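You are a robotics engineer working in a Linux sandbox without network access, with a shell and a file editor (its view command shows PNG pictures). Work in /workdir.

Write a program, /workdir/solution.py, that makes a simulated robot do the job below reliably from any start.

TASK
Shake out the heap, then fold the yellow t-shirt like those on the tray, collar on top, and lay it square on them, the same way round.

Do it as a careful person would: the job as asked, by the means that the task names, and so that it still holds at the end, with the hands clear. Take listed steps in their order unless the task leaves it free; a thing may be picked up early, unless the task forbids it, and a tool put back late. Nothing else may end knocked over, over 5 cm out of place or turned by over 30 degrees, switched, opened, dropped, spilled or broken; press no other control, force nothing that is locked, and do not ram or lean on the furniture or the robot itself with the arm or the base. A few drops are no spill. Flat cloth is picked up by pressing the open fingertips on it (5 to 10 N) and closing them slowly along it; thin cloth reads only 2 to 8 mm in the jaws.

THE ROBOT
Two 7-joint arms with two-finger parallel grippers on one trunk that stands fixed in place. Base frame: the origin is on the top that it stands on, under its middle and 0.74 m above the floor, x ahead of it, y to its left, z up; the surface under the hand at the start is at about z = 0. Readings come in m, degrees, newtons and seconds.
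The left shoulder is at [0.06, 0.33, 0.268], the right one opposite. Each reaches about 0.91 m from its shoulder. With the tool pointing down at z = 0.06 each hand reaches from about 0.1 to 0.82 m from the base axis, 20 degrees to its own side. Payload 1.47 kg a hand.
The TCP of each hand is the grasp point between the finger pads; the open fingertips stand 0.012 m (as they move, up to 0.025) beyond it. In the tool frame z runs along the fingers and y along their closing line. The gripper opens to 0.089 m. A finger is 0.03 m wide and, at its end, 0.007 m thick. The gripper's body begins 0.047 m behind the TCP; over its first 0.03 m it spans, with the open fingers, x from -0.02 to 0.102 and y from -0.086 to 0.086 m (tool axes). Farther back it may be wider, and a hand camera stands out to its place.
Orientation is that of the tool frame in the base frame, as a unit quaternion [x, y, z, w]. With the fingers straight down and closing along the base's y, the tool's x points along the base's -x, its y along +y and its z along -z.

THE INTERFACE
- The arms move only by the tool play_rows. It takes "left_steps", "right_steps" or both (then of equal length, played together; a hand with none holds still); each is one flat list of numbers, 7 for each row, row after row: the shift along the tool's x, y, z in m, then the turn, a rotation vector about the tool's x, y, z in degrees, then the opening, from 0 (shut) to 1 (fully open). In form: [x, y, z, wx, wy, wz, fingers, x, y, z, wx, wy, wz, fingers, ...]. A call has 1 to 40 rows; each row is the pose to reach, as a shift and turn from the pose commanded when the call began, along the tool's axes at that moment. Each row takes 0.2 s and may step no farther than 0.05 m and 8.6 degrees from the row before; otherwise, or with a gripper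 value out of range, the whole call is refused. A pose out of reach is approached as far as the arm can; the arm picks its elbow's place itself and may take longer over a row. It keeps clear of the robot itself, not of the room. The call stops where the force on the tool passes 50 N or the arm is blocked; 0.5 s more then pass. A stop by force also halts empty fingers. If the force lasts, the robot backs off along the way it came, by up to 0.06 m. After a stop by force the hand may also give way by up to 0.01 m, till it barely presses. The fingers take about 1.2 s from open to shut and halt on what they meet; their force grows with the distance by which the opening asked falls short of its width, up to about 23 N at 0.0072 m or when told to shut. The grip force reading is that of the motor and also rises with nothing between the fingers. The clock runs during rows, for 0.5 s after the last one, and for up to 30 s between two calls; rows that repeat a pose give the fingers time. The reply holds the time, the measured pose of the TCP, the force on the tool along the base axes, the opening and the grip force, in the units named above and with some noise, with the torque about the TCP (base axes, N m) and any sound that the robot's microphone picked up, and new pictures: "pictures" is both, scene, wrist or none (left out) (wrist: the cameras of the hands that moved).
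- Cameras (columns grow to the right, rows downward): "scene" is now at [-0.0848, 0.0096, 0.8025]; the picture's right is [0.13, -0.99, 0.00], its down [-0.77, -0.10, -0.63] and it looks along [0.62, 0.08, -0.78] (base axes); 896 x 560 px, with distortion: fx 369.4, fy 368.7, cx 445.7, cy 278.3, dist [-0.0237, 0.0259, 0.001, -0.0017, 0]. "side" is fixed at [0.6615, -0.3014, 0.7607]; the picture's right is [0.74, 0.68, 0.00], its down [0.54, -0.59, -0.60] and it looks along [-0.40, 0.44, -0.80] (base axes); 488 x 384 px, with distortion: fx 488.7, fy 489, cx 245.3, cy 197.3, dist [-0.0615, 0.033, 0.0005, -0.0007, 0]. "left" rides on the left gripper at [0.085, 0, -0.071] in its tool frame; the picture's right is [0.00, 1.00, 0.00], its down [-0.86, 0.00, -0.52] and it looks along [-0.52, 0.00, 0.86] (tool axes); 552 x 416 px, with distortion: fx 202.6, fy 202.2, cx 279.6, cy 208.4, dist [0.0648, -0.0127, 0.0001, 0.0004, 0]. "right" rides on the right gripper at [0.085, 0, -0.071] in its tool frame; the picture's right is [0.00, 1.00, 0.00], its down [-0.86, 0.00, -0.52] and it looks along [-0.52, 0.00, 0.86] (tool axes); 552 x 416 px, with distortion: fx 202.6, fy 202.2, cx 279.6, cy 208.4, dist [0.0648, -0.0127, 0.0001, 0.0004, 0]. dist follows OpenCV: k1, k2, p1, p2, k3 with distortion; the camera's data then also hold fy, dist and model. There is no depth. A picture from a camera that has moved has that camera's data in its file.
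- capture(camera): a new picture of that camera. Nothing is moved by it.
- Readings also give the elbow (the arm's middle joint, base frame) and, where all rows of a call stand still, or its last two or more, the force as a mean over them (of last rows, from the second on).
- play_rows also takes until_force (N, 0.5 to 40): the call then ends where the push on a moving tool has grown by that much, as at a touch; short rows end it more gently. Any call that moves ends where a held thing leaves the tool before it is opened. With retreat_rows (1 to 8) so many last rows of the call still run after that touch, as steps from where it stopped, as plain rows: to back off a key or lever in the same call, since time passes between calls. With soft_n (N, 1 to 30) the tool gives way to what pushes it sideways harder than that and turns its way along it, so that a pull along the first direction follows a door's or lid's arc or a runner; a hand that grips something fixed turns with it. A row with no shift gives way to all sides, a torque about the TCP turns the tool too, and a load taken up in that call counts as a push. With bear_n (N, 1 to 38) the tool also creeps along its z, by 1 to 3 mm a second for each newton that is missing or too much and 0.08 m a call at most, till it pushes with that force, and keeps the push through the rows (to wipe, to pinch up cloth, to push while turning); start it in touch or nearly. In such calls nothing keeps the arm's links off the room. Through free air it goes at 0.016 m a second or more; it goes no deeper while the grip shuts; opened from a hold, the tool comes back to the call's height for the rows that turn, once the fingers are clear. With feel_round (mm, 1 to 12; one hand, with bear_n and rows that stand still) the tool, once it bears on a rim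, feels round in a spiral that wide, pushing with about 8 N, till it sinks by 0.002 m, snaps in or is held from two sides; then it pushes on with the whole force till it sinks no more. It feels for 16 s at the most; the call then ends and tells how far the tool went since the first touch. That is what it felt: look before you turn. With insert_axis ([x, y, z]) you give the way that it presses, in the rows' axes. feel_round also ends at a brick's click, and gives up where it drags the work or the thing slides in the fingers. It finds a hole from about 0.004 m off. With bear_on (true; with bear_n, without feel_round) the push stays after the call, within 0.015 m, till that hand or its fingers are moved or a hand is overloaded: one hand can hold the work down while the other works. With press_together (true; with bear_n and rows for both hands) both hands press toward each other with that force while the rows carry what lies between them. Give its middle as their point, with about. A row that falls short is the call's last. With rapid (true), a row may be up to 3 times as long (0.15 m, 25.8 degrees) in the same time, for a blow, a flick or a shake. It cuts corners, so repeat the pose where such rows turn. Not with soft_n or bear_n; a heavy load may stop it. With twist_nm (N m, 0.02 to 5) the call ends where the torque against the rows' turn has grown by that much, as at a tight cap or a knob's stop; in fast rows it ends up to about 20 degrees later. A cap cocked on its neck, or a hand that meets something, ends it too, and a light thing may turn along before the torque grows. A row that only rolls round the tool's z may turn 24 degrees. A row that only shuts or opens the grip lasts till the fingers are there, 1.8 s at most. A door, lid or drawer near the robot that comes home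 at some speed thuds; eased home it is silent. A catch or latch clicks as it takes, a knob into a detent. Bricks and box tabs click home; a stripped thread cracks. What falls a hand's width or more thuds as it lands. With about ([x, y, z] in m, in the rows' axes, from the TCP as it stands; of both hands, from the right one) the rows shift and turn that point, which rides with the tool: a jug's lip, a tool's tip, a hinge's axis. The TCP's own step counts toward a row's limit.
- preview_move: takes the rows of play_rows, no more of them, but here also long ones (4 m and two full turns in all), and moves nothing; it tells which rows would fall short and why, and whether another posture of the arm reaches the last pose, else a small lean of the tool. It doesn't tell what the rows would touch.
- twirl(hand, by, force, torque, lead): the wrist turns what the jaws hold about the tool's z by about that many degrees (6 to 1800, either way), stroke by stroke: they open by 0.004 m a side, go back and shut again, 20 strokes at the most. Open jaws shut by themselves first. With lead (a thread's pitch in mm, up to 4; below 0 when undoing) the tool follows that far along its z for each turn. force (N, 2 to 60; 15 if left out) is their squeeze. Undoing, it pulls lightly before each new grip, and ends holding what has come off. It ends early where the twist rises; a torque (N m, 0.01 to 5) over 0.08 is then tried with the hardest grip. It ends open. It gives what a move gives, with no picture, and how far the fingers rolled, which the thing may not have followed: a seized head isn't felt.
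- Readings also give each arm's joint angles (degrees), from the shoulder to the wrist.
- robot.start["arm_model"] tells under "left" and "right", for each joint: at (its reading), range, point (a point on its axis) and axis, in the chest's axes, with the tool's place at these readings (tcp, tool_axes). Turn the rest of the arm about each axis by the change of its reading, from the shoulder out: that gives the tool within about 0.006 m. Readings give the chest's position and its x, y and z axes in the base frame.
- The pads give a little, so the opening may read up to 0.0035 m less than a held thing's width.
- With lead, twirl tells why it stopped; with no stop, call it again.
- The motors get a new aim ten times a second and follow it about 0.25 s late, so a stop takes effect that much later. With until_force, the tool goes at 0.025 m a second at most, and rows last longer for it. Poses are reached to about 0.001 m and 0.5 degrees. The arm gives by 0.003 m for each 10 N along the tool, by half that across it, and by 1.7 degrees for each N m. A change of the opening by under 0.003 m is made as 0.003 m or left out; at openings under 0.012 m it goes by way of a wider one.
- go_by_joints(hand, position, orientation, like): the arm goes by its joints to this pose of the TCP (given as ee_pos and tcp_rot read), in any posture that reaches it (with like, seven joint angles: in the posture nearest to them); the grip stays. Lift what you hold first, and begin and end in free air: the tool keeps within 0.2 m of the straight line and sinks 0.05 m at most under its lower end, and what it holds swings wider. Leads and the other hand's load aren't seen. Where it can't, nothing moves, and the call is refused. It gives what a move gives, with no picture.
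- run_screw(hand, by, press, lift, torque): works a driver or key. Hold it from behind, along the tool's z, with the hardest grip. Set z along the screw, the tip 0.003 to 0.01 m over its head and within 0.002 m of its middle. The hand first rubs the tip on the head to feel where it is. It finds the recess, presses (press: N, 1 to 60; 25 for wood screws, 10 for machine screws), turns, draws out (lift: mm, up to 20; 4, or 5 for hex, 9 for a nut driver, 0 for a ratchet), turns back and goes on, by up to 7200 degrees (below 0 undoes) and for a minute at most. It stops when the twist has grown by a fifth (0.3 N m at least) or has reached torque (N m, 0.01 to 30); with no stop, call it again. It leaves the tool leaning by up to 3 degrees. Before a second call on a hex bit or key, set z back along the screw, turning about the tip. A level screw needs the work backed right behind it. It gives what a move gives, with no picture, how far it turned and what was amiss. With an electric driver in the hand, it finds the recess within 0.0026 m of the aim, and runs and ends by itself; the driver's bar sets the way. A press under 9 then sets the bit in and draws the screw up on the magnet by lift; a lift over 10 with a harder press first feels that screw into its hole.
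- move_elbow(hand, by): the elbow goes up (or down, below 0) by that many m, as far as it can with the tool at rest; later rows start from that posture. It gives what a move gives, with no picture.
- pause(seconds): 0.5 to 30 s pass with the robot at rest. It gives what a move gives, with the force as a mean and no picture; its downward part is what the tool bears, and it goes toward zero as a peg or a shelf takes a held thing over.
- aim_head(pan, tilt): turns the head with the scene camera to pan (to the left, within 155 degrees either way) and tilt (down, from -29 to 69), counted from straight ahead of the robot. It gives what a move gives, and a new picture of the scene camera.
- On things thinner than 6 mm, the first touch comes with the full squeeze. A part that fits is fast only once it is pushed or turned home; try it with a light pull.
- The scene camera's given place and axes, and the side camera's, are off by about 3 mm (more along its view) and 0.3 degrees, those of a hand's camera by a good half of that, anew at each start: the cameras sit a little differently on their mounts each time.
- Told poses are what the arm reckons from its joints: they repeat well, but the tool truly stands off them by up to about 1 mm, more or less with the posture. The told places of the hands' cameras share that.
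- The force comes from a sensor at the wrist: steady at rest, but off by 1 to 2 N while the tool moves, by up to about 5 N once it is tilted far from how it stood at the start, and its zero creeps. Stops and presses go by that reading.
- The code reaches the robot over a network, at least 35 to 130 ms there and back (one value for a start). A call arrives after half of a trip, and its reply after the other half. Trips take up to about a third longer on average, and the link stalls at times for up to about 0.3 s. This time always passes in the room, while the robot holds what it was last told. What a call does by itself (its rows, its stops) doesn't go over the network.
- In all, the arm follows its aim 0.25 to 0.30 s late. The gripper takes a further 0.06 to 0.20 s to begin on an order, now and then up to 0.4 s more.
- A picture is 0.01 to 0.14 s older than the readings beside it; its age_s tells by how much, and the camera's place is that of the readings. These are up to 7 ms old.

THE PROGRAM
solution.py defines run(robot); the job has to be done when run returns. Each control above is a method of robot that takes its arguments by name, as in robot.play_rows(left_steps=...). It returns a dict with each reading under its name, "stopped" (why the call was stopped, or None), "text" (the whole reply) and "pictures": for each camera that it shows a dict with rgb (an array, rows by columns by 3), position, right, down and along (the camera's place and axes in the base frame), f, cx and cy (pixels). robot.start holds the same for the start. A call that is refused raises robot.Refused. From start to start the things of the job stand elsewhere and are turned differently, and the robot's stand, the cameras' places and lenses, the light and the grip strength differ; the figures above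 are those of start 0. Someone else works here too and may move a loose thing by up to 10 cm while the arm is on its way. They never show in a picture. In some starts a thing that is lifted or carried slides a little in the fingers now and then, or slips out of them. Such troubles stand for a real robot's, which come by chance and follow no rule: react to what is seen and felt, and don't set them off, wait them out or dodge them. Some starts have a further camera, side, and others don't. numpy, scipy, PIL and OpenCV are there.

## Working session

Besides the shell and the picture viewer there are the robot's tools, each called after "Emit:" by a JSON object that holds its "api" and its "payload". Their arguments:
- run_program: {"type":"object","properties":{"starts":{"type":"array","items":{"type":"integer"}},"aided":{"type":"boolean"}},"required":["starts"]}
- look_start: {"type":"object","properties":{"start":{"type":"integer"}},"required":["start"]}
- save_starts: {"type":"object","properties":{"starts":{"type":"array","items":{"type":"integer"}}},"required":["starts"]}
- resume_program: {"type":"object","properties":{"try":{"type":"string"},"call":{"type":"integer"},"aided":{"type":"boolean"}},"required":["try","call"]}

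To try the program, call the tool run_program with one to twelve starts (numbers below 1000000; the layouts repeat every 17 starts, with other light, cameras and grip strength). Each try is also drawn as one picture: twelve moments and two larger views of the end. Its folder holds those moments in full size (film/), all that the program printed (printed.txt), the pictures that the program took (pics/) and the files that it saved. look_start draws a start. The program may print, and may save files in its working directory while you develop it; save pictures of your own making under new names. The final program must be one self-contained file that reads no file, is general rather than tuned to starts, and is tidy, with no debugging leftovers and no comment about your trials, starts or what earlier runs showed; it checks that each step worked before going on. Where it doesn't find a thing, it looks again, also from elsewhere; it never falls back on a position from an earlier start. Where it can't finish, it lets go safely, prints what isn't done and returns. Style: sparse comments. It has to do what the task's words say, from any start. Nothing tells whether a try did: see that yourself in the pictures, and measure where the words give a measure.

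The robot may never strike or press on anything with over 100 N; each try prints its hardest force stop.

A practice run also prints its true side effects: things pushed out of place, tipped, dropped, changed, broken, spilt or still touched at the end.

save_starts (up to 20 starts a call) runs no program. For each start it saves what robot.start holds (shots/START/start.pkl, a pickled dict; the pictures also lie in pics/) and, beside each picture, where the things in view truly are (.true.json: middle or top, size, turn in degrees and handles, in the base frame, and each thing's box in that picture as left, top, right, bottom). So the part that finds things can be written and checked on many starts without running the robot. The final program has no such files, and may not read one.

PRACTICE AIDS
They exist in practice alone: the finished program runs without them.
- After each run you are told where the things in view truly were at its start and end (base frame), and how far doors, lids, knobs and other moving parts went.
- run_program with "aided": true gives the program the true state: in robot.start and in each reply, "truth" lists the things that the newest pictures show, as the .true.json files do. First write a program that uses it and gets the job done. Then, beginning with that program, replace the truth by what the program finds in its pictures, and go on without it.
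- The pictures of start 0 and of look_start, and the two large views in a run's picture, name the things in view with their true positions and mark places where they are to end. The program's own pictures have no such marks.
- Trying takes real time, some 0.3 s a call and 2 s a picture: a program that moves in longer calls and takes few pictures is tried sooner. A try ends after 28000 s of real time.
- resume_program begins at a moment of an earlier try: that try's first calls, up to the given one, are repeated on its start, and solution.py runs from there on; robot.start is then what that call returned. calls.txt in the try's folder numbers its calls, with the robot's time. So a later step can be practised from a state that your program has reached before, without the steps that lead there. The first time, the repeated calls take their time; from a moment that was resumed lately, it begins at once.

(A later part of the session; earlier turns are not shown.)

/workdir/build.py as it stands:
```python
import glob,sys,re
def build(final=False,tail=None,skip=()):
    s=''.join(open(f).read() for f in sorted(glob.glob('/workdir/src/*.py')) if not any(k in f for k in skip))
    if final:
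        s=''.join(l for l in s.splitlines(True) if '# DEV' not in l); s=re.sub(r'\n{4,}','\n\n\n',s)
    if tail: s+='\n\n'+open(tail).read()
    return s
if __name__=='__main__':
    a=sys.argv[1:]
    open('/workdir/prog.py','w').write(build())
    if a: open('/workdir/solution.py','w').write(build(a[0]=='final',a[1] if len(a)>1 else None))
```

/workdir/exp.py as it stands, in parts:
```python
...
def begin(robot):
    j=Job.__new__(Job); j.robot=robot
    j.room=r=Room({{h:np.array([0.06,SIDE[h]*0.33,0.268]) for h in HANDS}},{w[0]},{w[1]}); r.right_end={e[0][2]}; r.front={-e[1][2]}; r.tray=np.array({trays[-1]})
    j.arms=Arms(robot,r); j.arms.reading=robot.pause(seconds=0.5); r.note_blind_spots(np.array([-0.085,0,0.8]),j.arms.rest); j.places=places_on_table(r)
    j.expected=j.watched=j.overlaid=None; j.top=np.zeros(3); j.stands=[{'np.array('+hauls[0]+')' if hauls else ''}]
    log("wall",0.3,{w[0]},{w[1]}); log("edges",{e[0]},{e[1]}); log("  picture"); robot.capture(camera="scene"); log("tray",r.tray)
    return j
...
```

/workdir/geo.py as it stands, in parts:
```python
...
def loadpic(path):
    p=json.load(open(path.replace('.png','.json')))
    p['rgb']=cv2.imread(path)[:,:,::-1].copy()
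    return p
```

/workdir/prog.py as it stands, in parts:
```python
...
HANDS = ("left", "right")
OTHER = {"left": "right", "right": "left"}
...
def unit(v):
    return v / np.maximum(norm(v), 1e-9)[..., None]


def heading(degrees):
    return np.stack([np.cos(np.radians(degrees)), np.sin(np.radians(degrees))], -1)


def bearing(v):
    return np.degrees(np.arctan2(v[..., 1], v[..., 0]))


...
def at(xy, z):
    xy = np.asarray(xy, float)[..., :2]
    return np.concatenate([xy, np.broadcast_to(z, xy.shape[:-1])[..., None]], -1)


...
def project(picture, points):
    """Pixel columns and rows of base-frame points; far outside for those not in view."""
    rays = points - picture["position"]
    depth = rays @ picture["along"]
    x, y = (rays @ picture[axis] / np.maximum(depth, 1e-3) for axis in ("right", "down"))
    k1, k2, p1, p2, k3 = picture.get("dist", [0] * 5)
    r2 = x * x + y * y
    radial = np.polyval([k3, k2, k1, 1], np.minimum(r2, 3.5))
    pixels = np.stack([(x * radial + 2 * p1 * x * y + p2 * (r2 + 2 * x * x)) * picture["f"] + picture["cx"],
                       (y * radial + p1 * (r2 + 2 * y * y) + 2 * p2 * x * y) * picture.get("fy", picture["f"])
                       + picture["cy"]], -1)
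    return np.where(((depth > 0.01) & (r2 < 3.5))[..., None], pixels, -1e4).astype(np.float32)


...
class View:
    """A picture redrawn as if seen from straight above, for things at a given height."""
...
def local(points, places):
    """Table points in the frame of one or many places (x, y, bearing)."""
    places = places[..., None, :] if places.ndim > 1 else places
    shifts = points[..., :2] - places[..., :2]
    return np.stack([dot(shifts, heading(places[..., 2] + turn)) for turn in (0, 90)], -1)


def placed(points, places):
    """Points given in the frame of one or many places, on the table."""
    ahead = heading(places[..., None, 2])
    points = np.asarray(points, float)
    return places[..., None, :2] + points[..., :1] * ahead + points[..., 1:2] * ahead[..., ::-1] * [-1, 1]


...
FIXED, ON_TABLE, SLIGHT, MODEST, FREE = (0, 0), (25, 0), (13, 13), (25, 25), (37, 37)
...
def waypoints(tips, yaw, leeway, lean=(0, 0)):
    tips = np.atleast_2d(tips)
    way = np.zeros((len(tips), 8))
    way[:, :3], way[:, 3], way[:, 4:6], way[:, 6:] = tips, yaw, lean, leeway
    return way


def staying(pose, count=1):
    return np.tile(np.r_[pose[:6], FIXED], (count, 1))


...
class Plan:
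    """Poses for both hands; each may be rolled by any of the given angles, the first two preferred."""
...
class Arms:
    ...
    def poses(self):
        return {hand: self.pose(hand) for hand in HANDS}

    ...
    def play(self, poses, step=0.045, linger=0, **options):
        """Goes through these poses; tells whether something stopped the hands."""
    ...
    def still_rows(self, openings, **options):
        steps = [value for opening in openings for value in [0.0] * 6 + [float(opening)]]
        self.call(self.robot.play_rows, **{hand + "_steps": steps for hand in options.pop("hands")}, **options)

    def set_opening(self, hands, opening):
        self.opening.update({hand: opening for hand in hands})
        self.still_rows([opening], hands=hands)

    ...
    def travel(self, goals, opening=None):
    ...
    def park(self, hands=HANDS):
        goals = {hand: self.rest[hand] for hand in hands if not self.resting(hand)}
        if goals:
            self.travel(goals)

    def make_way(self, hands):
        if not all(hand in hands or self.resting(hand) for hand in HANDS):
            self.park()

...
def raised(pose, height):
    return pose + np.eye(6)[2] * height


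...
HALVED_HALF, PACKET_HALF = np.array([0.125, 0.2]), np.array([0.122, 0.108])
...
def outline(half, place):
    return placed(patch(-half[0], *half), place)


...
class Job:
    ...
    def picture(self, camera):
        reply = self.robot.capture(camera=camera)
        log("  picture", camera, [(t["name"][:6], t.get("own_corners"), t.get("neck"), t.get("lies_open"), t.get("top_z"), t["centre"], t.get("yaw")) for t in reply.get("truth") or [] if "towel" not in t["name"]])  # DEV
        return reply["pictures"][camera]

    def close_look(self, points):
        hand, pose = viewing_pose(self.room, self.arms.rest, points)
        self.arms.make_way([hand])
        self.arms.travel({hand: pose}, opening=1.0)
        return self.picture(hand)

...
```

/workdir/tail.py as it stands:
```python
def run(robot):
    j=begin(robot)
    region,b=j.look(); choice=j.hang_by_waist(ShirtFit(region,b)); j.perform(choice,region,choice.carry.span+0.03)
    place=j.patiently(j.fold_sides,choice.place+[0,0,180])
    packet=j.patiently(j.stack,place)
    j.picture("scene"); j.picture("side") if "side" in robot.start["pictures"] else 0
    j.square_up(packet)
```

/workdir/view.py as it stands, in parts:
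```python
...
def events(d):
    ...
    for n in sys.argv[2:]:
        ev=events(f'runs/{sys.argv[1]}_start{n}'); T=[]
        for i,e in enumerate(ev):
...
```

View /workdir/pics/t.png

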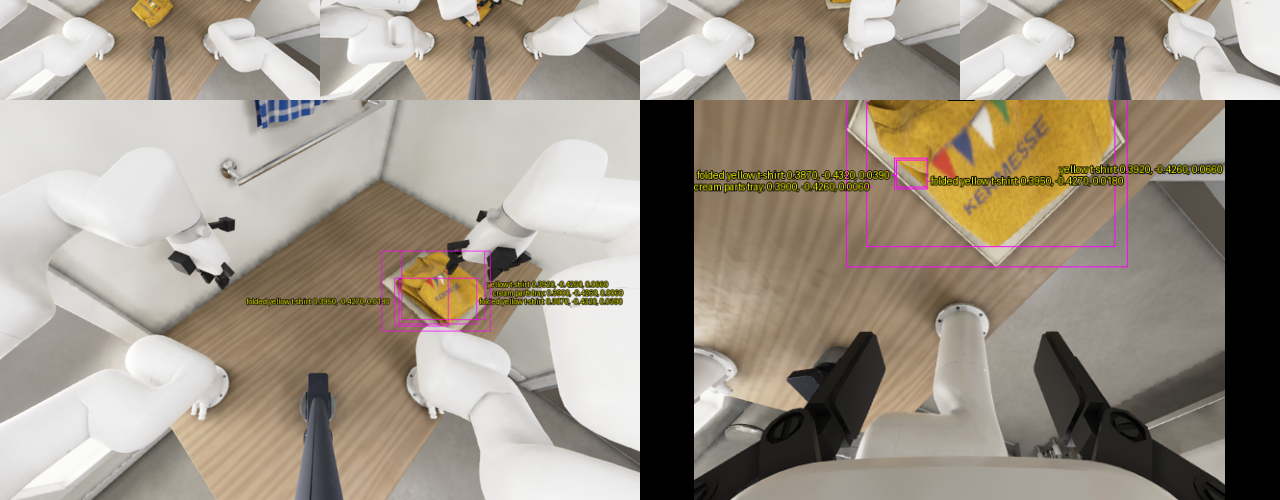

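```bash
cd /workdir && cat exp.py tail_pinch.py | head -80; grep -n "carry" runs/030_start207/log.txt | tail -3 | cut -c1-300; tail -45 runs/030_start207/calls.txt | cut -c1-110
```

```text
"""exp.py RUN start call tail.py : solution.py = dev build + a job rebuilt from that try's log + the tail"""
import sys,re
from build import build
from view import events
run,n,call,tail=sys.argv[1:5]; d=f'runs/{run}_start{n}'
L=open(d+'/log.txt').read(); w=re.findall(r'^wall \S+ (\S+) (\S+)',L,re.M)[-1]; e=eval(re.search(r'^edges (\[.*?\]) (\[.*?\])',L,re.M).expand(r'[\1,\2]'))
upto=''.join(l for ev in events(d) if int(ev['n'])<=int(call) for l in ev['l'])
trays=re.findall(r'^(?:tray|rim) (\[.*?\])',upto,re.M); hauls=re.findall(r'^haul \w+ \S+ (\[.*?\])',upto,re.M)
head=f'''

def begin(robot):
    j=Job.__new__(Job); j.robot=robot
    j.room=r=Room({{h:np.array([0.06,SIDE[h]*0.33,0.268]) for h in HANDS}},{w[0]},{w[1]}); r.right_end={e[0][2]}; r.front={-e[1][2]}; r.tray=np.array({trays[-1]})
    j.arms=Arms(robot,r); j.arms.reading=robot.pause(seconds=0.5); r.note_blind_spots(np.array([-0.085,0,0.8]),j.arms.rest); j.places=places_on_table(r)
    j.expected=j.watched=j.overlaid=None; j.top=np.zeros(3); j.stands=[{'np.array('+hauls[0]+')' if hauls else ''}]
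    log("wall",0.3,{w[0]},{w[1]}); log("edges",{e[0]},{e[1]}); log("  picture"); robot.capture(camera="scene"); log("tray",r.tray)
    return j
'''
open('solution.py','w').write(build()+head+open(tail).read())
def run(robot):
    import json
    Q=json.load(open('/workdir/queue.json')); P=Q.pop(0); json.dump(Q,open('/workdir/queue.json','w'))
    j=Job.__new__(Job); j.robot=robot
    j=begin(robot); arms=j.arms
    b=np.array(P['b']); pts=placed([[P['x'],P['y']],[P['x'],-P['y']]],b)
    plans=[Plan(j.room,{h:np.vstack([pinching_way(p,0.01,b[2]),waypoints(at(p,0.33),b[2],MODEST)]) for h,p in zip(hs,pts)},{h:[0,180] for h in HANDS}) for hs in (HANDS,HANDS[::-1])]
    plan=min(plans,key=lambda p:p.cost)
    arms.travel({h:plan.pose(h,0) for h in HANDS},P['o'])
    arms.play(plan.leg(0,1,HANDS))
    arms.opening.update({h:0.0 for h in HANDS})
    arms.still_rows([P['o']]*P.get('wait',3)+list(np.linspace(P['o'],0,P['n']+1)[1:]),hands=HANDS,bear_n=P['f'])
    w=[arms.reading[h+'_gripper_width'] for h in HANDS]; z=[arms.pose(h)[2] for h in HANDS]
    arms.play(plan.leg(1,2,HANDS))
    r=robot.capture(camera='scene'); y=[t for t in r['truth'] if t['name'].startswith('yellow')][0]
    H=np.array(y['own_corners'][:2]); hz=[H[norm(H[:,:2]-arms.pose(h)[:2]).argmin(),2] for h in HANDS]
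    P.pop('b'); out=f"{P} w {np.round(np.array(w)*1000,1)} z {np.round(np.array(z)*1000,1)} -> {[round(arms.reading[h+'_gripper_width']*1000,1) for h in HANDS]} hem z {hz} lean {[round(norm(plan.pose(h,1)[4:])) for h in HANDS]} cost {plan.cost:.0f}"
    print(out); open('/workdir/results.txt','a').write(out+'\n')
185:carry ('right', 'left') from [[0.334, -0.238], [0.574, -0.097]] to [0.334, -0.076, 120.5] travel -0.144 cost 0.645 2.294
217:carry ('right', 'left') from [[0.264, -0.183], [0.182, -0.052]] to [0.234, -0.006, -134.5] travel -0.055 cost 1.189 10.025
277:carry ('right', 'left') from [[0.274, -0.058], [0.164, 0.048]] to [0.434, -0.317, 244.903] travel -0.055 cost 1.21 9.205
145 358.0 s capture
146 361.5 s play_rows
147 362.9 s go_by_joints
148 362.9 s capture
149 371.4 s play_rows
150 373.3 s go_by_joints
151 374.7 s go_by_joints
152 374.7 s capture
153 375.7 s play_rows
154 382.9 s play_rows
155 388.6 s play_rows
156 388.6 s capture
157 394.9 s play_rows
158 396.1 s play_rows
159 397.1 s play_rows
160 401.2 s play_rows
161 402.4 s go_by_joints
162 403.7 s go_by_joints
163 408.7 s play_rows
164 408.8 s capture
165 413.2 s play_rows
166 413.2 s capture
167 414.7 s play_rows
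168 416.0 s play_rows
169 417.4 s play_rows
170 420.2 s play_rows
171 421.4 s play_rows
172 423.0 s play_rows
173 423.0 s capture
174 428.7 s play_rows
175 428.8 s capture
176 435.6 s play_rows
177 435.6 s capture
178 437.1 s play_rows
179 438.4 s play_rows
180 439.8 s play_rows
181 442.6 s play_rows
182 444.2 s play_rows
183 445.8 s play_rows
184 445.9 s capture
185 454.8 s play_rows
186 456.0 s play_rows
187 456.1 s capture
188 459.4 s play_rows
189 459.5 s capture
```

```bash
cd /workdir && n=$(grep -n "^carry" runs/030_start207/log.txt | tail -1 | cut -d: -f1); sed -n "$((n-4)),$((n+32))p" runs/030_start207/log.txt | cut -c1-260
```

```text
    r 362.9 [0.501, -0.259, 0.39] [60, 0, 0] F [0.0, 0.1, -0.4] w 0.0888 [17, -4, -7, 90, 0, 94, -50] 
  picture right [('yellow', [[0.372, -0.038, 0.005], [0.319, -0.078, 0.002], [0.271, -0.058, 0.021], [0.302, 0.077, 0.001]], [0.408, -0.023, 0.013], 0.27, 0.051, [0.293, 0.043, 0.014], None), ('folded', None, None, None, None, [0.494, -0.255, 0.039], -114.0), 
tray [0.497, -0.249, 334.692] [0.9390000104904175, 0.6320000290870667, 0.9190000295639038, 0.5329999923706055] bunting [0.498, -0.245, 336.792] [1.1369999647140503, 1.13100004196167, 1.1549999713897705, 1.0959999561309814, 1.1360000371932983]
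pile [-0.002, -0.001, 0.211]
carry ('right', 'left') from [[0.274, -0.058], [0.164, 0.048]] to [0.434, -0.317, 244.903] travel -0.055 cost 1.21 9.205
  travel 2.5
    l 371.4 [0.163, 0.048, 0.08] [-44, 0, 0] F [0.1, -0.1, -0.1] w 0.0372 [42, -24, 30, 160, 18, 42, 13] 
    r 371.4 [0.274, -0.057, 0.08] [-44, -17, 17] F [0.1, -0.2, -0.2] w 0.0375 [19, -8, 19, 149, 37, 48, 55] 
    r 373.3 [0.274, -0.057, 0.08] [-44, -17, 16] F [0.1, -0.1, -0.5] w 0.0375 [37, -8, 2, 150, 34, 47, 57] 
    l 374.7 [0.163, 0.047, 0.08] [-44, 0, 0] F [0.2, -0.1, 0.1] w 0.0372 [68, -21, 2, 161, 1, 40, 25] 
  picture scene [('yellow', [[0.372, -0.038, 0.005], [0.319, -0.078, 0.002], [0.271, -0.058, 0.021], [0.302, 0.077, 0.001]], [0.408, -0.023, 0.013], 0.27, 0.051, [0.293, 0.043, 0.014], None), ('folded', None, None, None, None, [0.494, -0.255, 0.039], -114.0), 
  new cloth 0.0
    l 375.7 [0.164, 0.048, 0.011] [-44, 0, 0] F [-0.3, 0.1, 2.1] w 0.0372 [67, -7, 3, 163, 1, 24, 25] 
    r 375.7 [0.271, -0.054, 0.011] [-44, -9, 8] F [-0.6, -0.1, 2.7] w 0.0375 [40, 2, 8, 154, 26, 27, 68] 
    l 382.9 [0.165, 0.048, 0.009] [-44, 0, 0] F [1.1, 0.7, 7.2] w 0.0051 [67, -6, 3, 164, 0, 22, 26] 
    r 382.9 [0.272, -0.052, 0.011] [-44, -8, 8] F [0.7, 1.1, 6.0] w 0.0075 [40, 2, 8, 154, 27, 26, 68] 
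    l 388.6 [0.388, -0.236, 0.435] [-25, 13, -20] F [1.2, -1.0, -0.4] w 0.0024 [62, 20, -2, 62, -1, 75, 35] 
    r 388.6 [0.527, -0.3, 0.434] [-25, -4, 11] F [-0.9, 0.6, -0.8] w 0.0072 [14, 10, -20, 67, 15, 109, 23] 
  picture scene [('yellow', [[0.565, -0.355, 0.175], [0.562, -0.335, 0.409], [0.528, -0.302, 0.436], [0.519, -0.239, 0.083]], [0.593, -0.321, 0.325], 0.09, 0.458, [0.489, -0.274, 0.309], None), ('folded', None, None, None, None, [0.494, -0.255, 0.039], -114.0)
    l 394.9 [0.365, -0.285, 0.064] [-25, 11, -5] F [0.6, 0.0, 0.7] w 0.0024 [67, 44, -1, 80, -9, 48, 46] 
    r 394.9 [0.503, -0.35, 0.065] [-25, -11, 5] F [-0.4, 1.6, 1.2] w 0.0072 [16, 16, -22, 121, 12, 56, 12] 
    l 396.1 [0.364, -0.285, 0.063] [-25, 11, -5] F [0.0, -0.3, 0.3] w 0.0312 [67, 44, -1, 80, -10, 47, 47] 
    r 396.1 [0.503, -0.35, 0.065] [-25, -11, 5] F [-0.1, 0.0, 0.0] w 0.0312 [16, 16, -22, 121, 12, 56, 12] 
    l 397.1 [0.364, -0.284, 0.133] [-25, 11, -5] F [0.0, 0.1, -0.6] w 0.0312 [67, 39, -1, 76, -9, 56, 46] 
    r 397.1 [0.503, -0.35, 0.134] [-26, -11, 6] F [-0.3, 0.0, -0.2] w 0.0312 [16, 10, -23, 116, 9, 66, 15] 
  travel 0.5
    l 401.2 [0.249, 0.241, 0.28] [-25, 0, 0] F [0.0, -0.2, -0.1] w 0.0312 [43, -57, -11, 146, -9, 90, 12] 
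    r 401.2 [0.267, -0.366, 0.28] [-10, 0, 0] F [0.0, 0.2, -0.1] w 0.0312 [16, -58, -15, 146, -12, 91, 17] 
    l 402.4 [0.249, 0.241, 0.279] [-25, 0, 0] F [0.0, -0.2, 0.1] w 0.0312 [24, -55, 0, 146, 0, 89, 0] 
    r 403.7 [0.268, -0.366, 0.281] [-10, 0, 0] F [0.1, 0.1, -0.4] w 0.0312 [-10, -55, 0, 146, 0, 89, 0] 
  travel 0.1
    r 408.7 [0.494, -0.25, 0.39] [60, 12, 0] F [0.0, 0.1, -0.5] w 0.0888 [11, -16, 1, 106, -2, 78, -48] 
  picture right [('yellow', [[0.607, -0.289, 0.054], [0.553, -0.361, 0.051], [0.5, -0.357, 0.067], [0.531, -0.239, 0.05]], [0.614, -0.279, 0.057], 0.26, 0.107, [0.5, -0.257, 0.066], None), ('folded', None, None, None, None, [0.494, -0.255, 0.039], -114.0), ('f
stacked reach [-0.003, -0.002] along 0.009 across 0.007 turn 1.351 flags 0.8072116 [0.8080000281333923, 0.6980000138282776, 0.9440000057220459, 0.21199999749660492]
haul right 1 [0.498, -0.247, 334.692] [0.385, -0.424, 37.467] 0.808 0.738
  travel 0.1
    r 413.2 [0.667, -0.327, 0.112] [65, -5, 12] F [0.0, 0.1, -0.5] w 0.0147 [-3, 36, -1, 81, 13, 69, -75] 
```

```bash
cd /workdir && python3 - <<'EOF'
import glob,re
from view import events
for d in sorted(glob.glob('runs/02[5-9]_*')+glob.glob('runs/030_*')):
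    try: ev=events(d)
    except Exception as e: continue
    out=[]
    for e in ev:
        txt=''.join(e['l'])
        m=re.search(r'^oblong .* size (\S+) (\S+)',txt,re.M); s=re.search(r'^stacked',txt,re.M)
        if m or s:
            try: y=[t for t in eval(e['l'][0].split(' ',4)[4]) if t[0]=='yellow'][0]
            except: continue
            if m: out.append(f"{'H' if float(m[2])>0.27 else 'P'}{e['n']}:{y[4]*1000:.0f}/{y[5][2]*1000:.0f}")
            else: out.append(f"S{e['n']}:{y[4]*1000-49:.0f}/{y[5][2]*1000-49:.0f}")
    if out: print(d[5:],' '.join(out))
EOF
```

```text
025_start11 H93:40/9
025_start15 H92:39/7 P108:52/15
025_start18 H87:35/7 P102:45/11 P117:45/11 S137:54/12
025_start22 H91:31/9
025_start25 H255:39/8 P271:52/16
025_start3 H104:36/10 P120:51/13 P132:51/13 S150:57/13
025_start6 H111:28/7 P127:52/16 P139:52/16 S160:52/15
025_start7 H87:34/8 P103:44/14 P115:44/14 S133:42/13
025_start9 H165:30/8 P179:47/13 P194:47/13 S214:47/15
026_start11 H172:27/7 H183:25/7 H194:27/7 H312:36/10 H326:34/9 H339:31/9 P356:52/17 P368:52/17 S387:48/16
026_start12 H88:33/8 H100:32/7 H112:31/7 P126:48/16 H222:32/7 H234:31/7 H246:31/7 P261:43/15 P285:43/15 S304:48/14
026_start13 H99:42/11 H112:42/10 H126:42/9 H246:37/9 H258:35/8 P273:40/13 H543:33/9 H645:42/10 H657:41/10 H670:41/10 P690:68/17
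026_start14 H145:47/10 H160:46/10 P178:39/14 P189:39/14 S209:42/14
026_start15 H123:45/11 H135:39/10 H149:38/10 P164:50/16 P176:50/16 S193:46/14 S206:51/17
026_start22 H90:49/8 H105:49/8 H119:48/8 P136:56/14 P148:56/14 H271:46/10 H286:47/10 H301:47/10 H513:30/7 H525:31/7 H539:31/7 P555:44/15 P568:44/15 H705:26/7 H717:24/7 H729:29/8 P745:66/16
026_start7 H130:35/8 H143:35/8 P160:44/15 H256:33/8 H266:30/7 P280:36/12 P295:36/12 P314:35/11 S335:33/11 S349:42/14
027_start10 H110:28/7 P126:48/16 P151:48/16 S170:46/14 S184:46/14
027_start11 H152:40/8
027_start13 H83:35/8 P99:59/16 H164:37/11 P183:48/15
027_start15 H119:25/7 P136:44/14 P149:44/14 S167:52/14 S180:51/14
027_start16 H447:35/11
027_start2 H96:28/7 H226:37/9 P243:43/15 P256:43/15 S275:46/15 S287:45/14
027_start22 H93:34/9 P109:53/18 H222:42/9 P241:40/15 P258:40/15 S281:42/14 S293:42/14
027_start25 H293:42/10 P316:61/17
027_start4 H108:33/9 P127:53/16 P140:53/16 S161:56/16 S175:55/16
027_start7 H127:38/8 P144:42/16 P157:42/16 S177:46/16 S190:46/16
030_start204 H88:32/7 P103:36/13 P118:36/13 H241:52/10 P258:49/14 P269:49/14 S286:50/18 S299:50/18
030_start205 H358:35/8 P373:42/14 P389:42/14 S409:42/14 S421:41/14
030_start207 H113:34/9 P131:51/14 P145:51/14 S164:58/17 S187:58/17
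030_start210 H165:26/7 P183:40/11 P197:40/11 S216:49/13 S229:49/13
030_start212 H92:42/8 P110:49/12 P132:49/12 P148:49/12 P162:49/12 H389:43/9 P407:48/13 P429:48/13
030_start220 H241:45/10 P259:54/15 P277:54/15 S297:51/15 S314:41/12 H490:38/10 P508:56/14 P526:56/14 S544:51/15 S559:49/15
```

```bash
cd /workdir && cat > tail_flat.py <<'EOF'
def run(robot):
    import json
    Q=json.load(open('/workdir/queue.json')); P=Q.pop(0); json.dump(Q,open('/workdir/queue.json','w'))
    j=begin(robot); arms=j.arms; arms.opening={h:0.0 for h in HANDS}; room=j.room
    out=[str(P)]
    def note(tag):
        r=robot.capture(camera='scene'); y=[t for t in r['truth'] if t['name'].startswith('yellow')]
        if y: out.append(f"{tag} top {y[0]['top_z']} c {y[0]['centre']} neck {y[0]['neck']}")
    p0=arms.poses(); base=P.get('base',0.049)
    if P['f']:
        arms.opening.update({h:P['o'] for h in HANDS})
        arms.still_rows([0]*3+list(np.linspace(0,P['o'],4)[1:]),hands=HANDS,bear_n=P['f'])
        out.append('z %s'%[round(arms.pose(h)[2],3) for h in HANDS])
    else: arms.set_opening(HANDS,P['o'])
    arms.play({h:raised(p0[h],0.08) for h in HANDS}); note('released')
    line=unit(p0['left'][:2]-p0['right'][:2]); back=-heading(P['ahead'])
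    mid=(p0['left'][:2]+p0['right'][:2])/2; centre=mid+0.088*back
    for pat in P.get('pats',[]):
        arms.opening.update({h:pat['o'] for h in HANDS})
        def pos(h,b,z,k=pat.get('k',1)): return np.r_[mid+k*(p0[h][:2]-mid)+b*back,z,p0[h][3:]]
        arms.play({h:pos(h,pat['b'],base+0.08) for h in HANDS})
        arms.play({h:pos(h,pat['b'],base+pat['z']) for h in HANDS},step=0.02,linger=2)
        if 'b2' in pat: arms.play({h:pos(h,pat['b2'],base+pat['z']) for h in HANDS},step=0.01)
        if 'o2' in pat: arms.set_opening(HANDS,pat['o2'])
        out.append('F %s'%[arms.reading[h+'_force'][2] for h in HANDS])
        arms.play({h:raised(arms.pose(h),0.07) for h in HANDS}); note('pat')
    arms.park()
    pic=j.close_look(at(outline(PACKET_HALF+0.025,np.r_[centre,bearing(line)]),0.06))
    v=View(pic,centre,0.18,base+0.015,0.001)
    g=(200-np.moveaxis(np.indices((400,400)),0,-1))*0.0009
    o=cv2.remap(pic['rgb'],project(pic,at(placed(g.reshape(-1,2),np.r_[centre,bearing(line)]).reshape(400,400,2),base+0.015)),None,cv2.INTER_CUBIC)
    ims=[o]
    d=P.get('side',1)*line
    pose=np.r_[centre+0.2*d,base+0.05,bearing(d),-25*d]
    for h in HANDS:
        pl=Plan(room,{h:waypoints([pose[:3]]*2,pose[3],FIXED,pose[4:]),OTHER[h]:staying(arms.rest[OTHER[h]],2)})
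        if pl.feasible:
            arms.make_way([h]); arms.travel({h:pose},1.0); ims.append(cv2.resize(j.picture(h)['rgb'][0:260,130:430],(460,400),interpolation=cv2.INTER_CUBIC)); break
    note('end')
    cv2.imwrite(f"/workdir/pics/flat_{P['n']}.png",np.hstack(ims)[...,::-1])
    print(' | '.join(out)); open('/workdir/results.txt','a').write(' | '.join(out)+'\n')
EOF
python3 - <<'EOF'
import json
json.dump([dict(n=0,f=0,o=0.35,ahead=244.9,side=1),dict(n=1,f=3,o=0.5,ahead=244.9,side=1),
 dict(n=2,f=0,o=0.35,ahead=244.9,side=1,pats=[dict(o=0.1,b=0.02,z=0.012,o2=0.6),dict(o=0.1,b=0.16,z=0.012,o2=0.6)]),
 dict(n=3,f=0,o=0.35,ahead=244.9,side=1,pats=[dict(o=0.1,b=0.07,b2=-0.025,z=0.018),dict(o=0.1,b=0.11,b2=0.2,z=0.018)])],open('queue.json','w'))
EOF
: > results.txt; python3 exp.py 030 207 157 tail_flat.py
```

```text
(no output)
```

Emit:
{"api": "resume_program", "payload": {"try": "030_start207", "call": 157, "aided": true}}

```text
start 207: the program ran to its end; ended at 426 s after 15 calls; force stops 0; side effects: tee tray was pushed out of place; picture: runs/031_start207/film.png
truly, at the start (base frame, m): yellow t-shirt middle [0.492, 0.102, 0.038], its own corners (two of the hem, then the upper outer ends) [[0.555, 0.162, 0.002], [0.508, 0.08, 0.002], [0.407, 0.158, 0.001], [0.586, 0.093, 0.001]], the middle of its top edge [0.387, 0.078, 0.001], 17% lying open; folded yellow t-shirt middle [0.378, -0.43, 0.039], turned -51.0 degrees; folded yellow t-shirt middle [0.386, -0.426, 0.018], turned -54.0 degrees; cream parts tray middle [0.381, -0.425, 0.006], turned -52.0 degrees
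truly, at the end (base frame, m): yellow t-shirt middle [0.5, -0.257, 0.066], its own corners (two of the hem, then the upper outer ends) [[0.607, -0.289, 0.054], [0.553, -0.361, 0.051], [0.5, -0.357, 0.067], [0.531, -0.239, 0.05]], the middle of its top edge [0.614, -0.279, 0.057], 26% lying open; folded yellow t-shirt middle [0.494, -0.255, 0.039], turned -114.0 degrees; folded yellow t-shirt middle [0.508, -0.253, 0.018], turned -117.0 degrees; cream parts tray middle [0.5, -0.255, 0.006], turned -115.0 degrees
{'n': 0, 'f': 0, 'o': 0.35, 'ahead': 244.9, 'side': 1} | released top 0.107 c [0.5, -0.257, 0.066] neck [0.614, -0.279, 0.057] | end top 0.107 c [0.5, -0.257, 0.066] neck [0.614, -0.279, 0.057]
```

Emit:
{"api": "resume_program", "payload": {"try": "030_start207", "call": 157, "aided": true}}

```text
start 207: the program ran to its end; ended at 427 s after 15 calls; force stops 0; side effects: tee tray was pushed out of place; picture: runs/032_start207/film.png
truly, at the start (base frame, m): yellow t-shirt middle [0.492, 0.102, 0.038], its own corners (two of the hem, then the upper outer ends) [[0.555, 0.162, 0.002], [0.508, 0.08, 0.002], [0.407, 0.158, 0.001], [0.586, 0.093, 0.001]], the middle of its top edge [0.387, 0.078, 0.001], 17% lying open; folded yellow t-shirt middle [0.378, -0.43, 0.039], turned -51.0 degrees; folded yellow t-shirt middle [0.386, -0.426, 0.018], turned -54.0 degrees; cream parts tray middle [0.381, -0.425, 0.006], turned -52.0 degrees
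truly, at the end (base frame, m): yellow t-shirt middle [0.501, -0.256, 0.066], its own corners (two of the hem, then the upper outer ends) [[0.607, -0.289, 0.054], [0.554, -0.359, 0.051], [0.501, -0.356, 0.066], [0.531, -0.239, 0.05]], the middle of its top edge [0.616, -0.278, 0.056], 25% lying open; folded yellow t-shirt middle [0.494, -0.255, 0.039], turned -114.0 degrees; folded yellow t-shirt middle [0.508, -0.253, 0.018], turned -117.0 degrees; cream parts tray middle [0.5, -0.255, 0.006], turned -115.0 degrees
{'n': 1, 'f': 3, 'o': 0.5, 'ahead': 244.9, 'side': 1} | z [np.float64(0.056), np.float64(0.06)] | released top 0.107 c [0.501, -0.256, 0.066] neck [0.616, -0.278, 0.056] | end top 0.107 c [0.501, -0.256, 0.066] neck [0.616, -0.278, 0.056]
```

Emit:
{"api": "resume_program", "payload": {"try": "030_start207", "call": 157, "aided": true}}

```text
start 207: the program ran to its end; ended at 438 s after 25 calls; force stops 0; side effects: tee tray was pushed out of place; picture: runs/033_start207/film.png
truly, at the start (base frame, m): yellow t-shirt middle [0.492, 0.102, 0.038], its own corners (two of the hem, then the upper outer ends) [[0.555, 0.162, 0.002], [0.508, 0.08, 0.002], [0.407, 0.158, 0.001], [0.586, 0.093, 0.001]], the middle of its top edge [0.387, 0.078, 0.001], 17% lying open; folded yellow t-shirt middle [0.378, -0.43, 0.039], turned -51.0 degrees; folded yellow t-shirt middle [0.386, -0.426, 0.018], turned -54.0 degrees; cream parts tray middle [0.381, -0.425, 0.006], turned -52.0 degrees
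truly, at the end (base frame, m): yellow t-shirt middle [0.499, -0.263, 0.064], its own corners (two of the hem, then the upper outer ends) [[0.609, -0.302, 0.05], [0.552, -0.363, 0.051], [0.496, -0.362, 0.058], [0.524, -0.249, 0.05]], the middle of its top edge [0.617, -0.296, 0.055], 26% lying open; folded yellow t-shirt middle [0.494, -0.255, 0.039], turned -114.0 degrees; folded yellow t-shirt middle [0.508, -0.253, 0.018], turned -117.0 degrees; cream parts tray middle [0.5, -0.255, 0.006], turned -115.0 degrees
{'n': 2, 'f': 0, 'o': 0.35, 'ahead': 244.9, 'side': 1, 'pats': [{'o': 0.1, 'b': 0.02, 'z': 0.012, 'o2': 0.6}, {'o': 0.1, 'b': 0.16, 'z': 0.012, 'o2': 0.6}]} | released top 0.107 c [0.5, -0.257, 0.066] neck [0.614, -0.279, 0.057] | F [0.2, 0.3] | pat top 0.106 c [0.5, -0.258, 0.066] neck [0.613, -0.286, 0.057] | F [0.0, 0.4] | pat top 0.107 c [0.499, -0.263, 0.064] neck [0.617, -0.296, 0.055] | end top 0.107 c [0.499, -0.263, 0.064] neck [0.617, -0.296, 0.055]
```

Emit:
{"api": "resume_program", "payload": {"try": "030_start207", "call": 157, "aided": true}}

```text
start 207: the program ran to its end; ended at 445 s after 25 calls; force stops 0; side effects: tee tray was pushed out of place; picture: runs/034_start207/film.png
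truly, at the start (base frame, m): yellow t-shirt middle [0.492, 0.102, 0.038], its own corners (two of the hem, then the upper outer ends) [[0.555, 0.162, 0.002], [0.508, 0.08, 0.002], [0.407, 0.158, 0.001], [0.586, 0.093, 0.001]], the middle of its top edge [0.387, 0.078, 0.001], 17% lying open; folded yellow t-shirt middle [0.378, -0.43, 0.039], turned -51.0 degrees; folded yellow t-shirt middle [0.386, -0.426, 0.018], turned -54.0 degrees; cream parts tray middle [0.381, -0.425, 0.006], turned -52.0 degrees
truly, at the end (base frame, m): yellow t-shirt middle [0.487, -0.29, 0.058], its own corners (two of the hem, then the upper outer ends) [[0.612, -0.294, 0.052], [0.543, -0.389, 0.04], [0.488, -0.39, 0.028], [0.531, -0.239, 0.05]], the middle of its top edge [0.6, -0.333, 0.052], 28% lying open; folded yellow t-shirt middle [0.494, -0.255, 0.039], turned -114.0 degrees; folded yellow t-shirt middle [0.508, -0.253, 0.018], turned -117.0 degrees; cream parts tray middle [0.5, -0.255, 0.006], turned -115.0 degrees
{'n': 3, 'f': 0, 'o': 0.35, 'ahead': 244.9, 'side': 1, 'pats': [{'o': 0.1, 'b': 0.07, 'b2': -0.025, 'z': 0.018}, {'o': 0.1, 'b': 0.11, 'b2': 0.2, 'z': 0.018}]} | released top 0.107 c [0.5, -0.257, 0.066] neck [0.614, -0.279, 0.057] | F [0.0, 0.0] | pat top 0.108 c [0.483, -0.295, 0.059] neck [0.594, -0.343, 0.058] | F [0.1, -0.5] | pat top 0.091 c [0.487, -0.29, 0.058] neck [0.6, -0.333, 0.052] | end top 0.091 c [0.487, -0.29, 0.058] neck [0.6, -0.333, 0.052]
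```

```bash
cd /workdir; cat > fl.py <<'EOF'
import cv2,sys,numpy as np
T=[cv2.imread(f'pics/flat_{n}.png') for n in sys.argv[1:]]; T=[np.pad(t,((0,0),(0,860-t.shape[1]),(0,0))) for t in T]; T+=[T[0]*0]*(len(T)%2)
cv2.imwrite('pics/t.png',np.vstack([np.hstack(T[i:i+2]) for i in range(0,len(T),2)]))
EOF
python3 fl.py 0 1 2 3
```

```text
(no output)
```

View /workdir/pics/t.png

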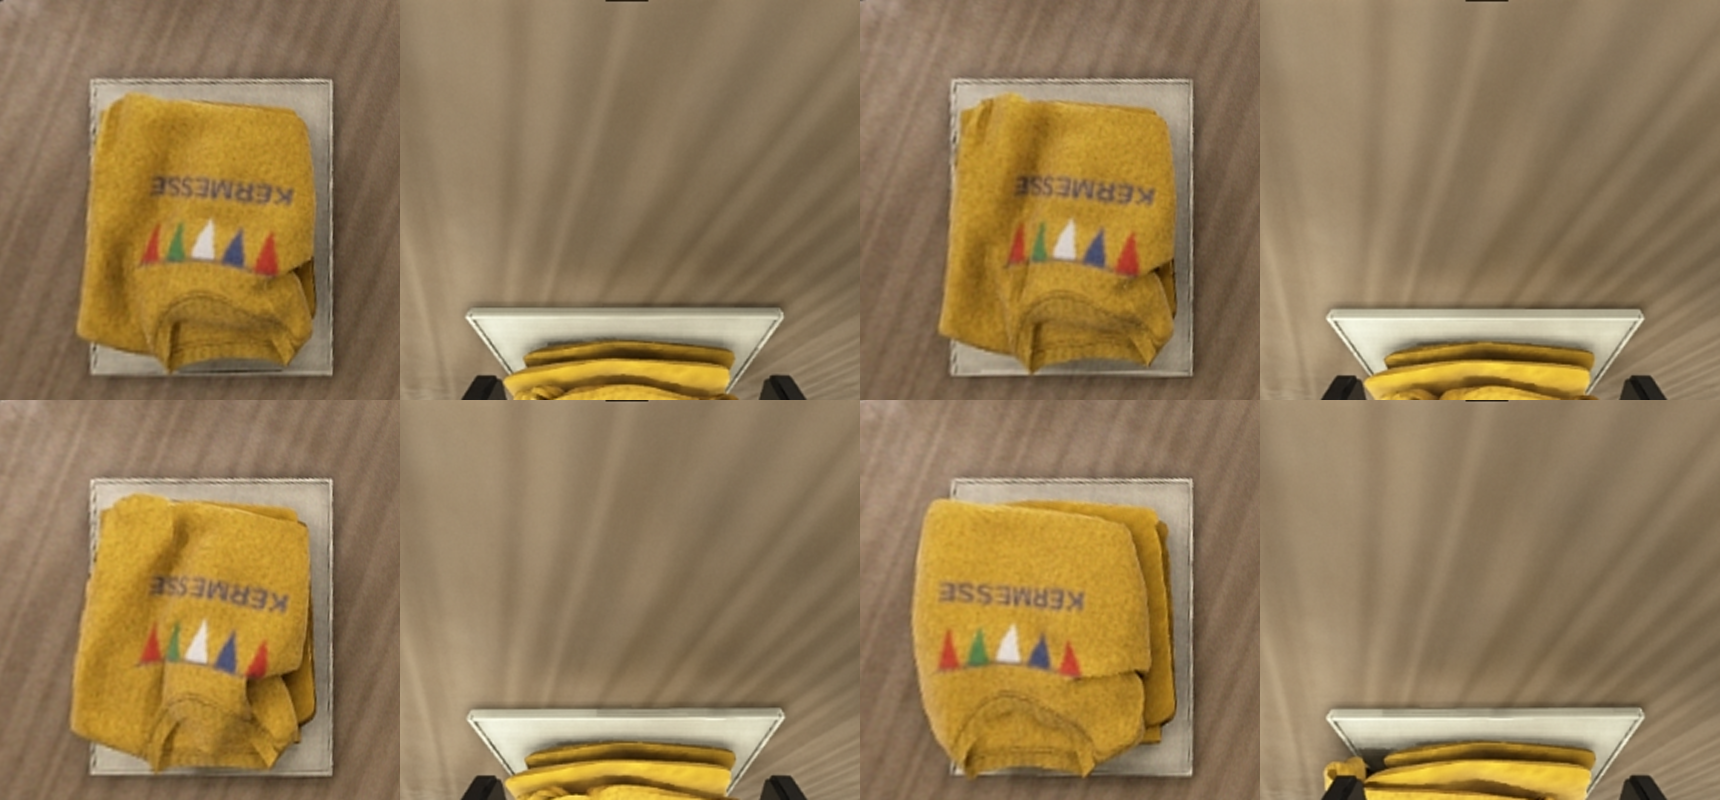

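```bash
cd /workdir && ls -l --time-style=full-iso runs/03[1-4]_start207/{solution.py,film.png,log.txt} | awk '{print $7,$9}' | cut -c1-9,19-; ls -l --time-style=full-iso pics/flat_* | awk '{print $7,$9}'
```

```text
00:00:00. runs/031_start207/film.png
14:18:13. runs/031_start207/log.txt
13:58:57. runs/031_start207/solution.py
00:00:00. runs/032_start207/film.png
14:21:23. runs/032_start207/log.txt
14:19:56. runs/032_start207/solution.py
00:00:00. runs/033_start207/film.png
14:24:35. runs/033_start207/log.txt
14:22:26. runs/033_start207/solution.py
00:00:00. runs/034_start207/film.png
14:27:58. runs/034_start207/log.txt
14:25:38. runs/034_start207/solution.py
14:18:15.085897960 pics/flat_0.png
14:21:24.289904875 pics/flat_1.png
14:24:36.537911902 pics/flat_2.png
14:27:59.761919329 pics/flat_3.png
```

```bash
cd /workdir && for d in runs/026_* runs/027_* runs/030_*; do echo $d $(stat -c %y $d/solution.py | cut -c12-19) $(stat -c %y $d/log.txt | cut -c12-19) $(tail -1 $d/calls.txt | cut -d' ' -f1,2); done
```

```text
runs/026_start11 07:07:06 08:28:48 398 999.3
runs/026_start12 07:06:28 08:17:54 324 838.1
runs/026_start13 07:06:35 09:34:02 695 1772.6
runs/026_start14 07:06:34 07:58:22 247 589.2
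runs/026_start15 07:06:33 07:58:41 218 514.7
runs/026_start22 07:07:03 09:30:30 751 2028.2
runs/026_start25 07:06:33 08:46:11 481 2635.7
runs/026_start7 07:06:33 08:32:12 374 954.8
runs/027_start10 09:55:05 10:31:23 186 457.4
runs/027_start11 09:55:04 11:02:49 290 803.2
runs/027_start13 09:55:02 10:38:09 200 487.4
runs/027_start15 09:55:51 10:29:21 182 430.0
runs/027_start16 09:55:52 11:32:54 452 1361.7
runs/027_start2 09:55:47 11:01:10 289 726.5
runs/027_start22 09:55:51 10:54:10 296 785.6
runs/027_start25 09:55:06 11:05:48 321 1009.3
runs/027_start4 09:55:07 10:33:22 178 452.4
runs/027_start7 09:55:06 10:36:24 192 488.3
runs/030_start204 12:05:34 13:00:55 301 763.1
runs/030_start205 12:05:37 13:21:55 424 1086.0
runs/030_start207 12:05:38 12:38:22 189 459.5
runs/030_start210 12:05:33 12:49:39 231 554.8
runs/030_start212 12:05:38 13:23:20 472 1445.9
runs/030_start220 12:05:36 13:40:58 562 1756.3
```

```bash
cd /workdir && cat > arch.py <<'EOF'
"""arch.py RUN starts: looks after each tuck, drawn with the release line (red) at the left"""
import sys,re,cv2,numpy as np,glob
from geo import loadpic
from prog import *
from view import events
T=[]
for n in sys.argv[2:]:
    last=None
    for e in events(f'runs/{sys.argv[1]}_start{n}'):
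        txt=''.join(e['l'])
        m=re.search(r'^(oblong|stacked|EXP)',txt,re.M)
        if m and last is not None and 'scene' not in e['f']:
            base=0.049*(m[1]=='stacked'); y=[t for t in eval(e['l'][0].split(' ',4)[4]) if t[0]=='yellow']
            p=loadpic(e['f']); p={x:np.array(v) if isinstance(v,list) else v for x,v in p.items()}
            pl=np.r_[placed([[-0.088,0]],last)[0],last[2]-90]; S=340; c=0.001
            g=(S/2-np.moveaxis(np.indices((S,S)),0,-1))*c
            o=cv2.remap(p['rgb'],project(p,at(placed(g.reshape(-1,2),pl).reshape(S,S,2),base+0.02)),None,cv2.INTER_CUBIC)[...,::-1].copy()
            o=np.clip((o.astype(float)-90)*1.7+90,0,255).astype(np.uint8)
            for x,col in ((0.088,(0,0,255)),(0.1075,(255,0,0)),(-0.1075,(255,0,0))): cv2.line(o,(int(S/2-x/c),0),(int(S/2-x/c),30),col,2); cv2.line(o,(int(S/2-x/c),S-30),(int(S/2-x/c),S),col,2)
            cv2.circle(o,(S/2-local(p['position'],pl)[::-1]/c).round().astype(int),6,(0,0,0),1)
            lab=f"{n}:{e['n']} {m[1][0]} {y[0][4]-base:.3f}" if y else n
            v=re.search(r'^VARIANT (.*)',txt,re.M); lab+=' '+var if var else ''
            cv2.putText(o,lab,(4,16),0,0.5,(0,0,0),3,cv2.LINE_AA); cv2.putText(o,lab,(4,16),0,0.5,(255,255,255),1,cv2.LINE_AA); T.append(o); last=None
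        for v in re.finditer(r'^VARIANT (.*)',txt,re.M): var=v[1]
        var=locals().get('var','')
        for c in re.finditer(r'^carry .* to (\[.*?\]) travel (\S+)',txt,re.M):
            last=np.array(eval(c[1])) if abs(float(c[2])+0.055)<0.02 else None
C=5; T+=[T[0]*0]*(-len(T)%C); cv2.imwrite('pics/t.png',np.vstack([np.hstack(T[i:i+C]) for i in range(0,len(T),C)]))
EOF
python3 arch.py 030 204 205 207 210 220
```

```text
(no output)
```

View /workdir/pics/t.png

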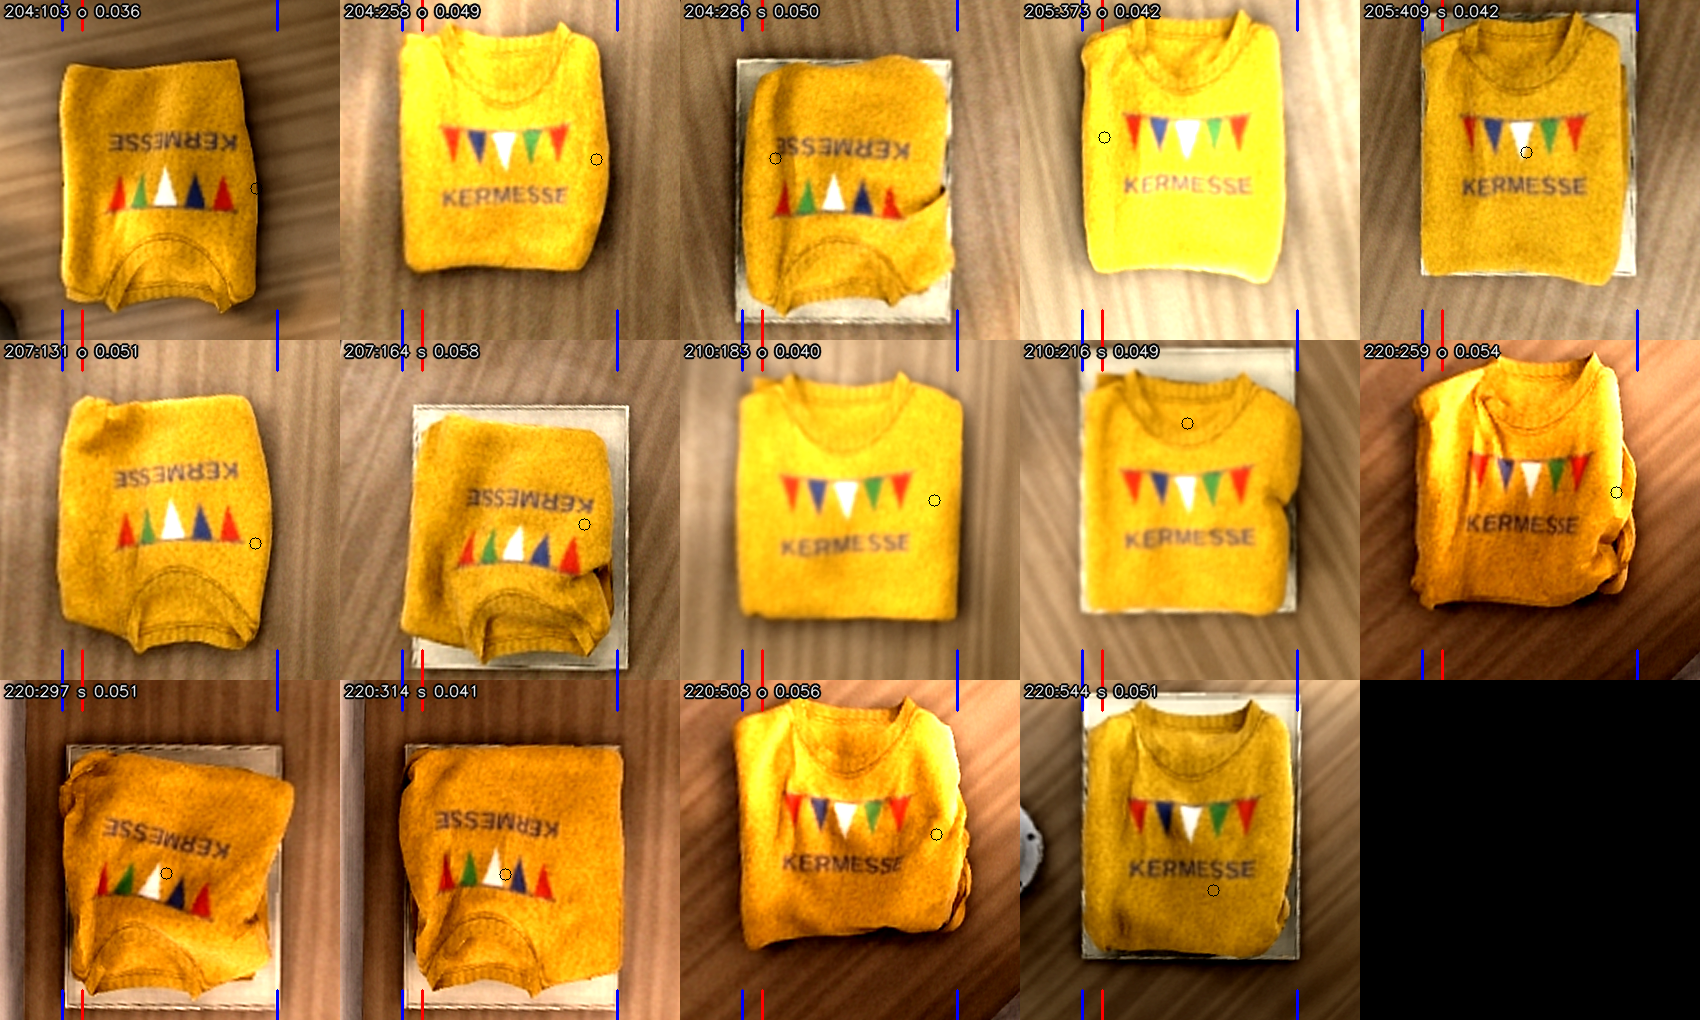

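```bash
cd /workdir && python3 - <<'EOF'
import cv2,glob,numpy as np
T=[]
for r in ('031','034'):
    fs=sorted(glob.glob(f'runs/{r}_start207/pics/*.png')); print([f.split('/')[-1] for f in fs][-6:])
    f=[f for f in fs if 'scene' not in f and 'side' not in f][-1]
    T.append(cv2.resize(cv2.imread(f)[180:400,140:420],None,fx=3,fy=3,interpolation=cv2.INTER_CUBIC))
cv2.imwrite('pics/t.png',np.hstack(T))
EOF
```

```text
['197_scene.png', '200_scene.png', '205_right.png', '210_left.png', '211_scene.png']
['200_scene.png', '205_scene.png', '210_scene.png', '215_right.png', '220_left.png', '221_scene.png']
```

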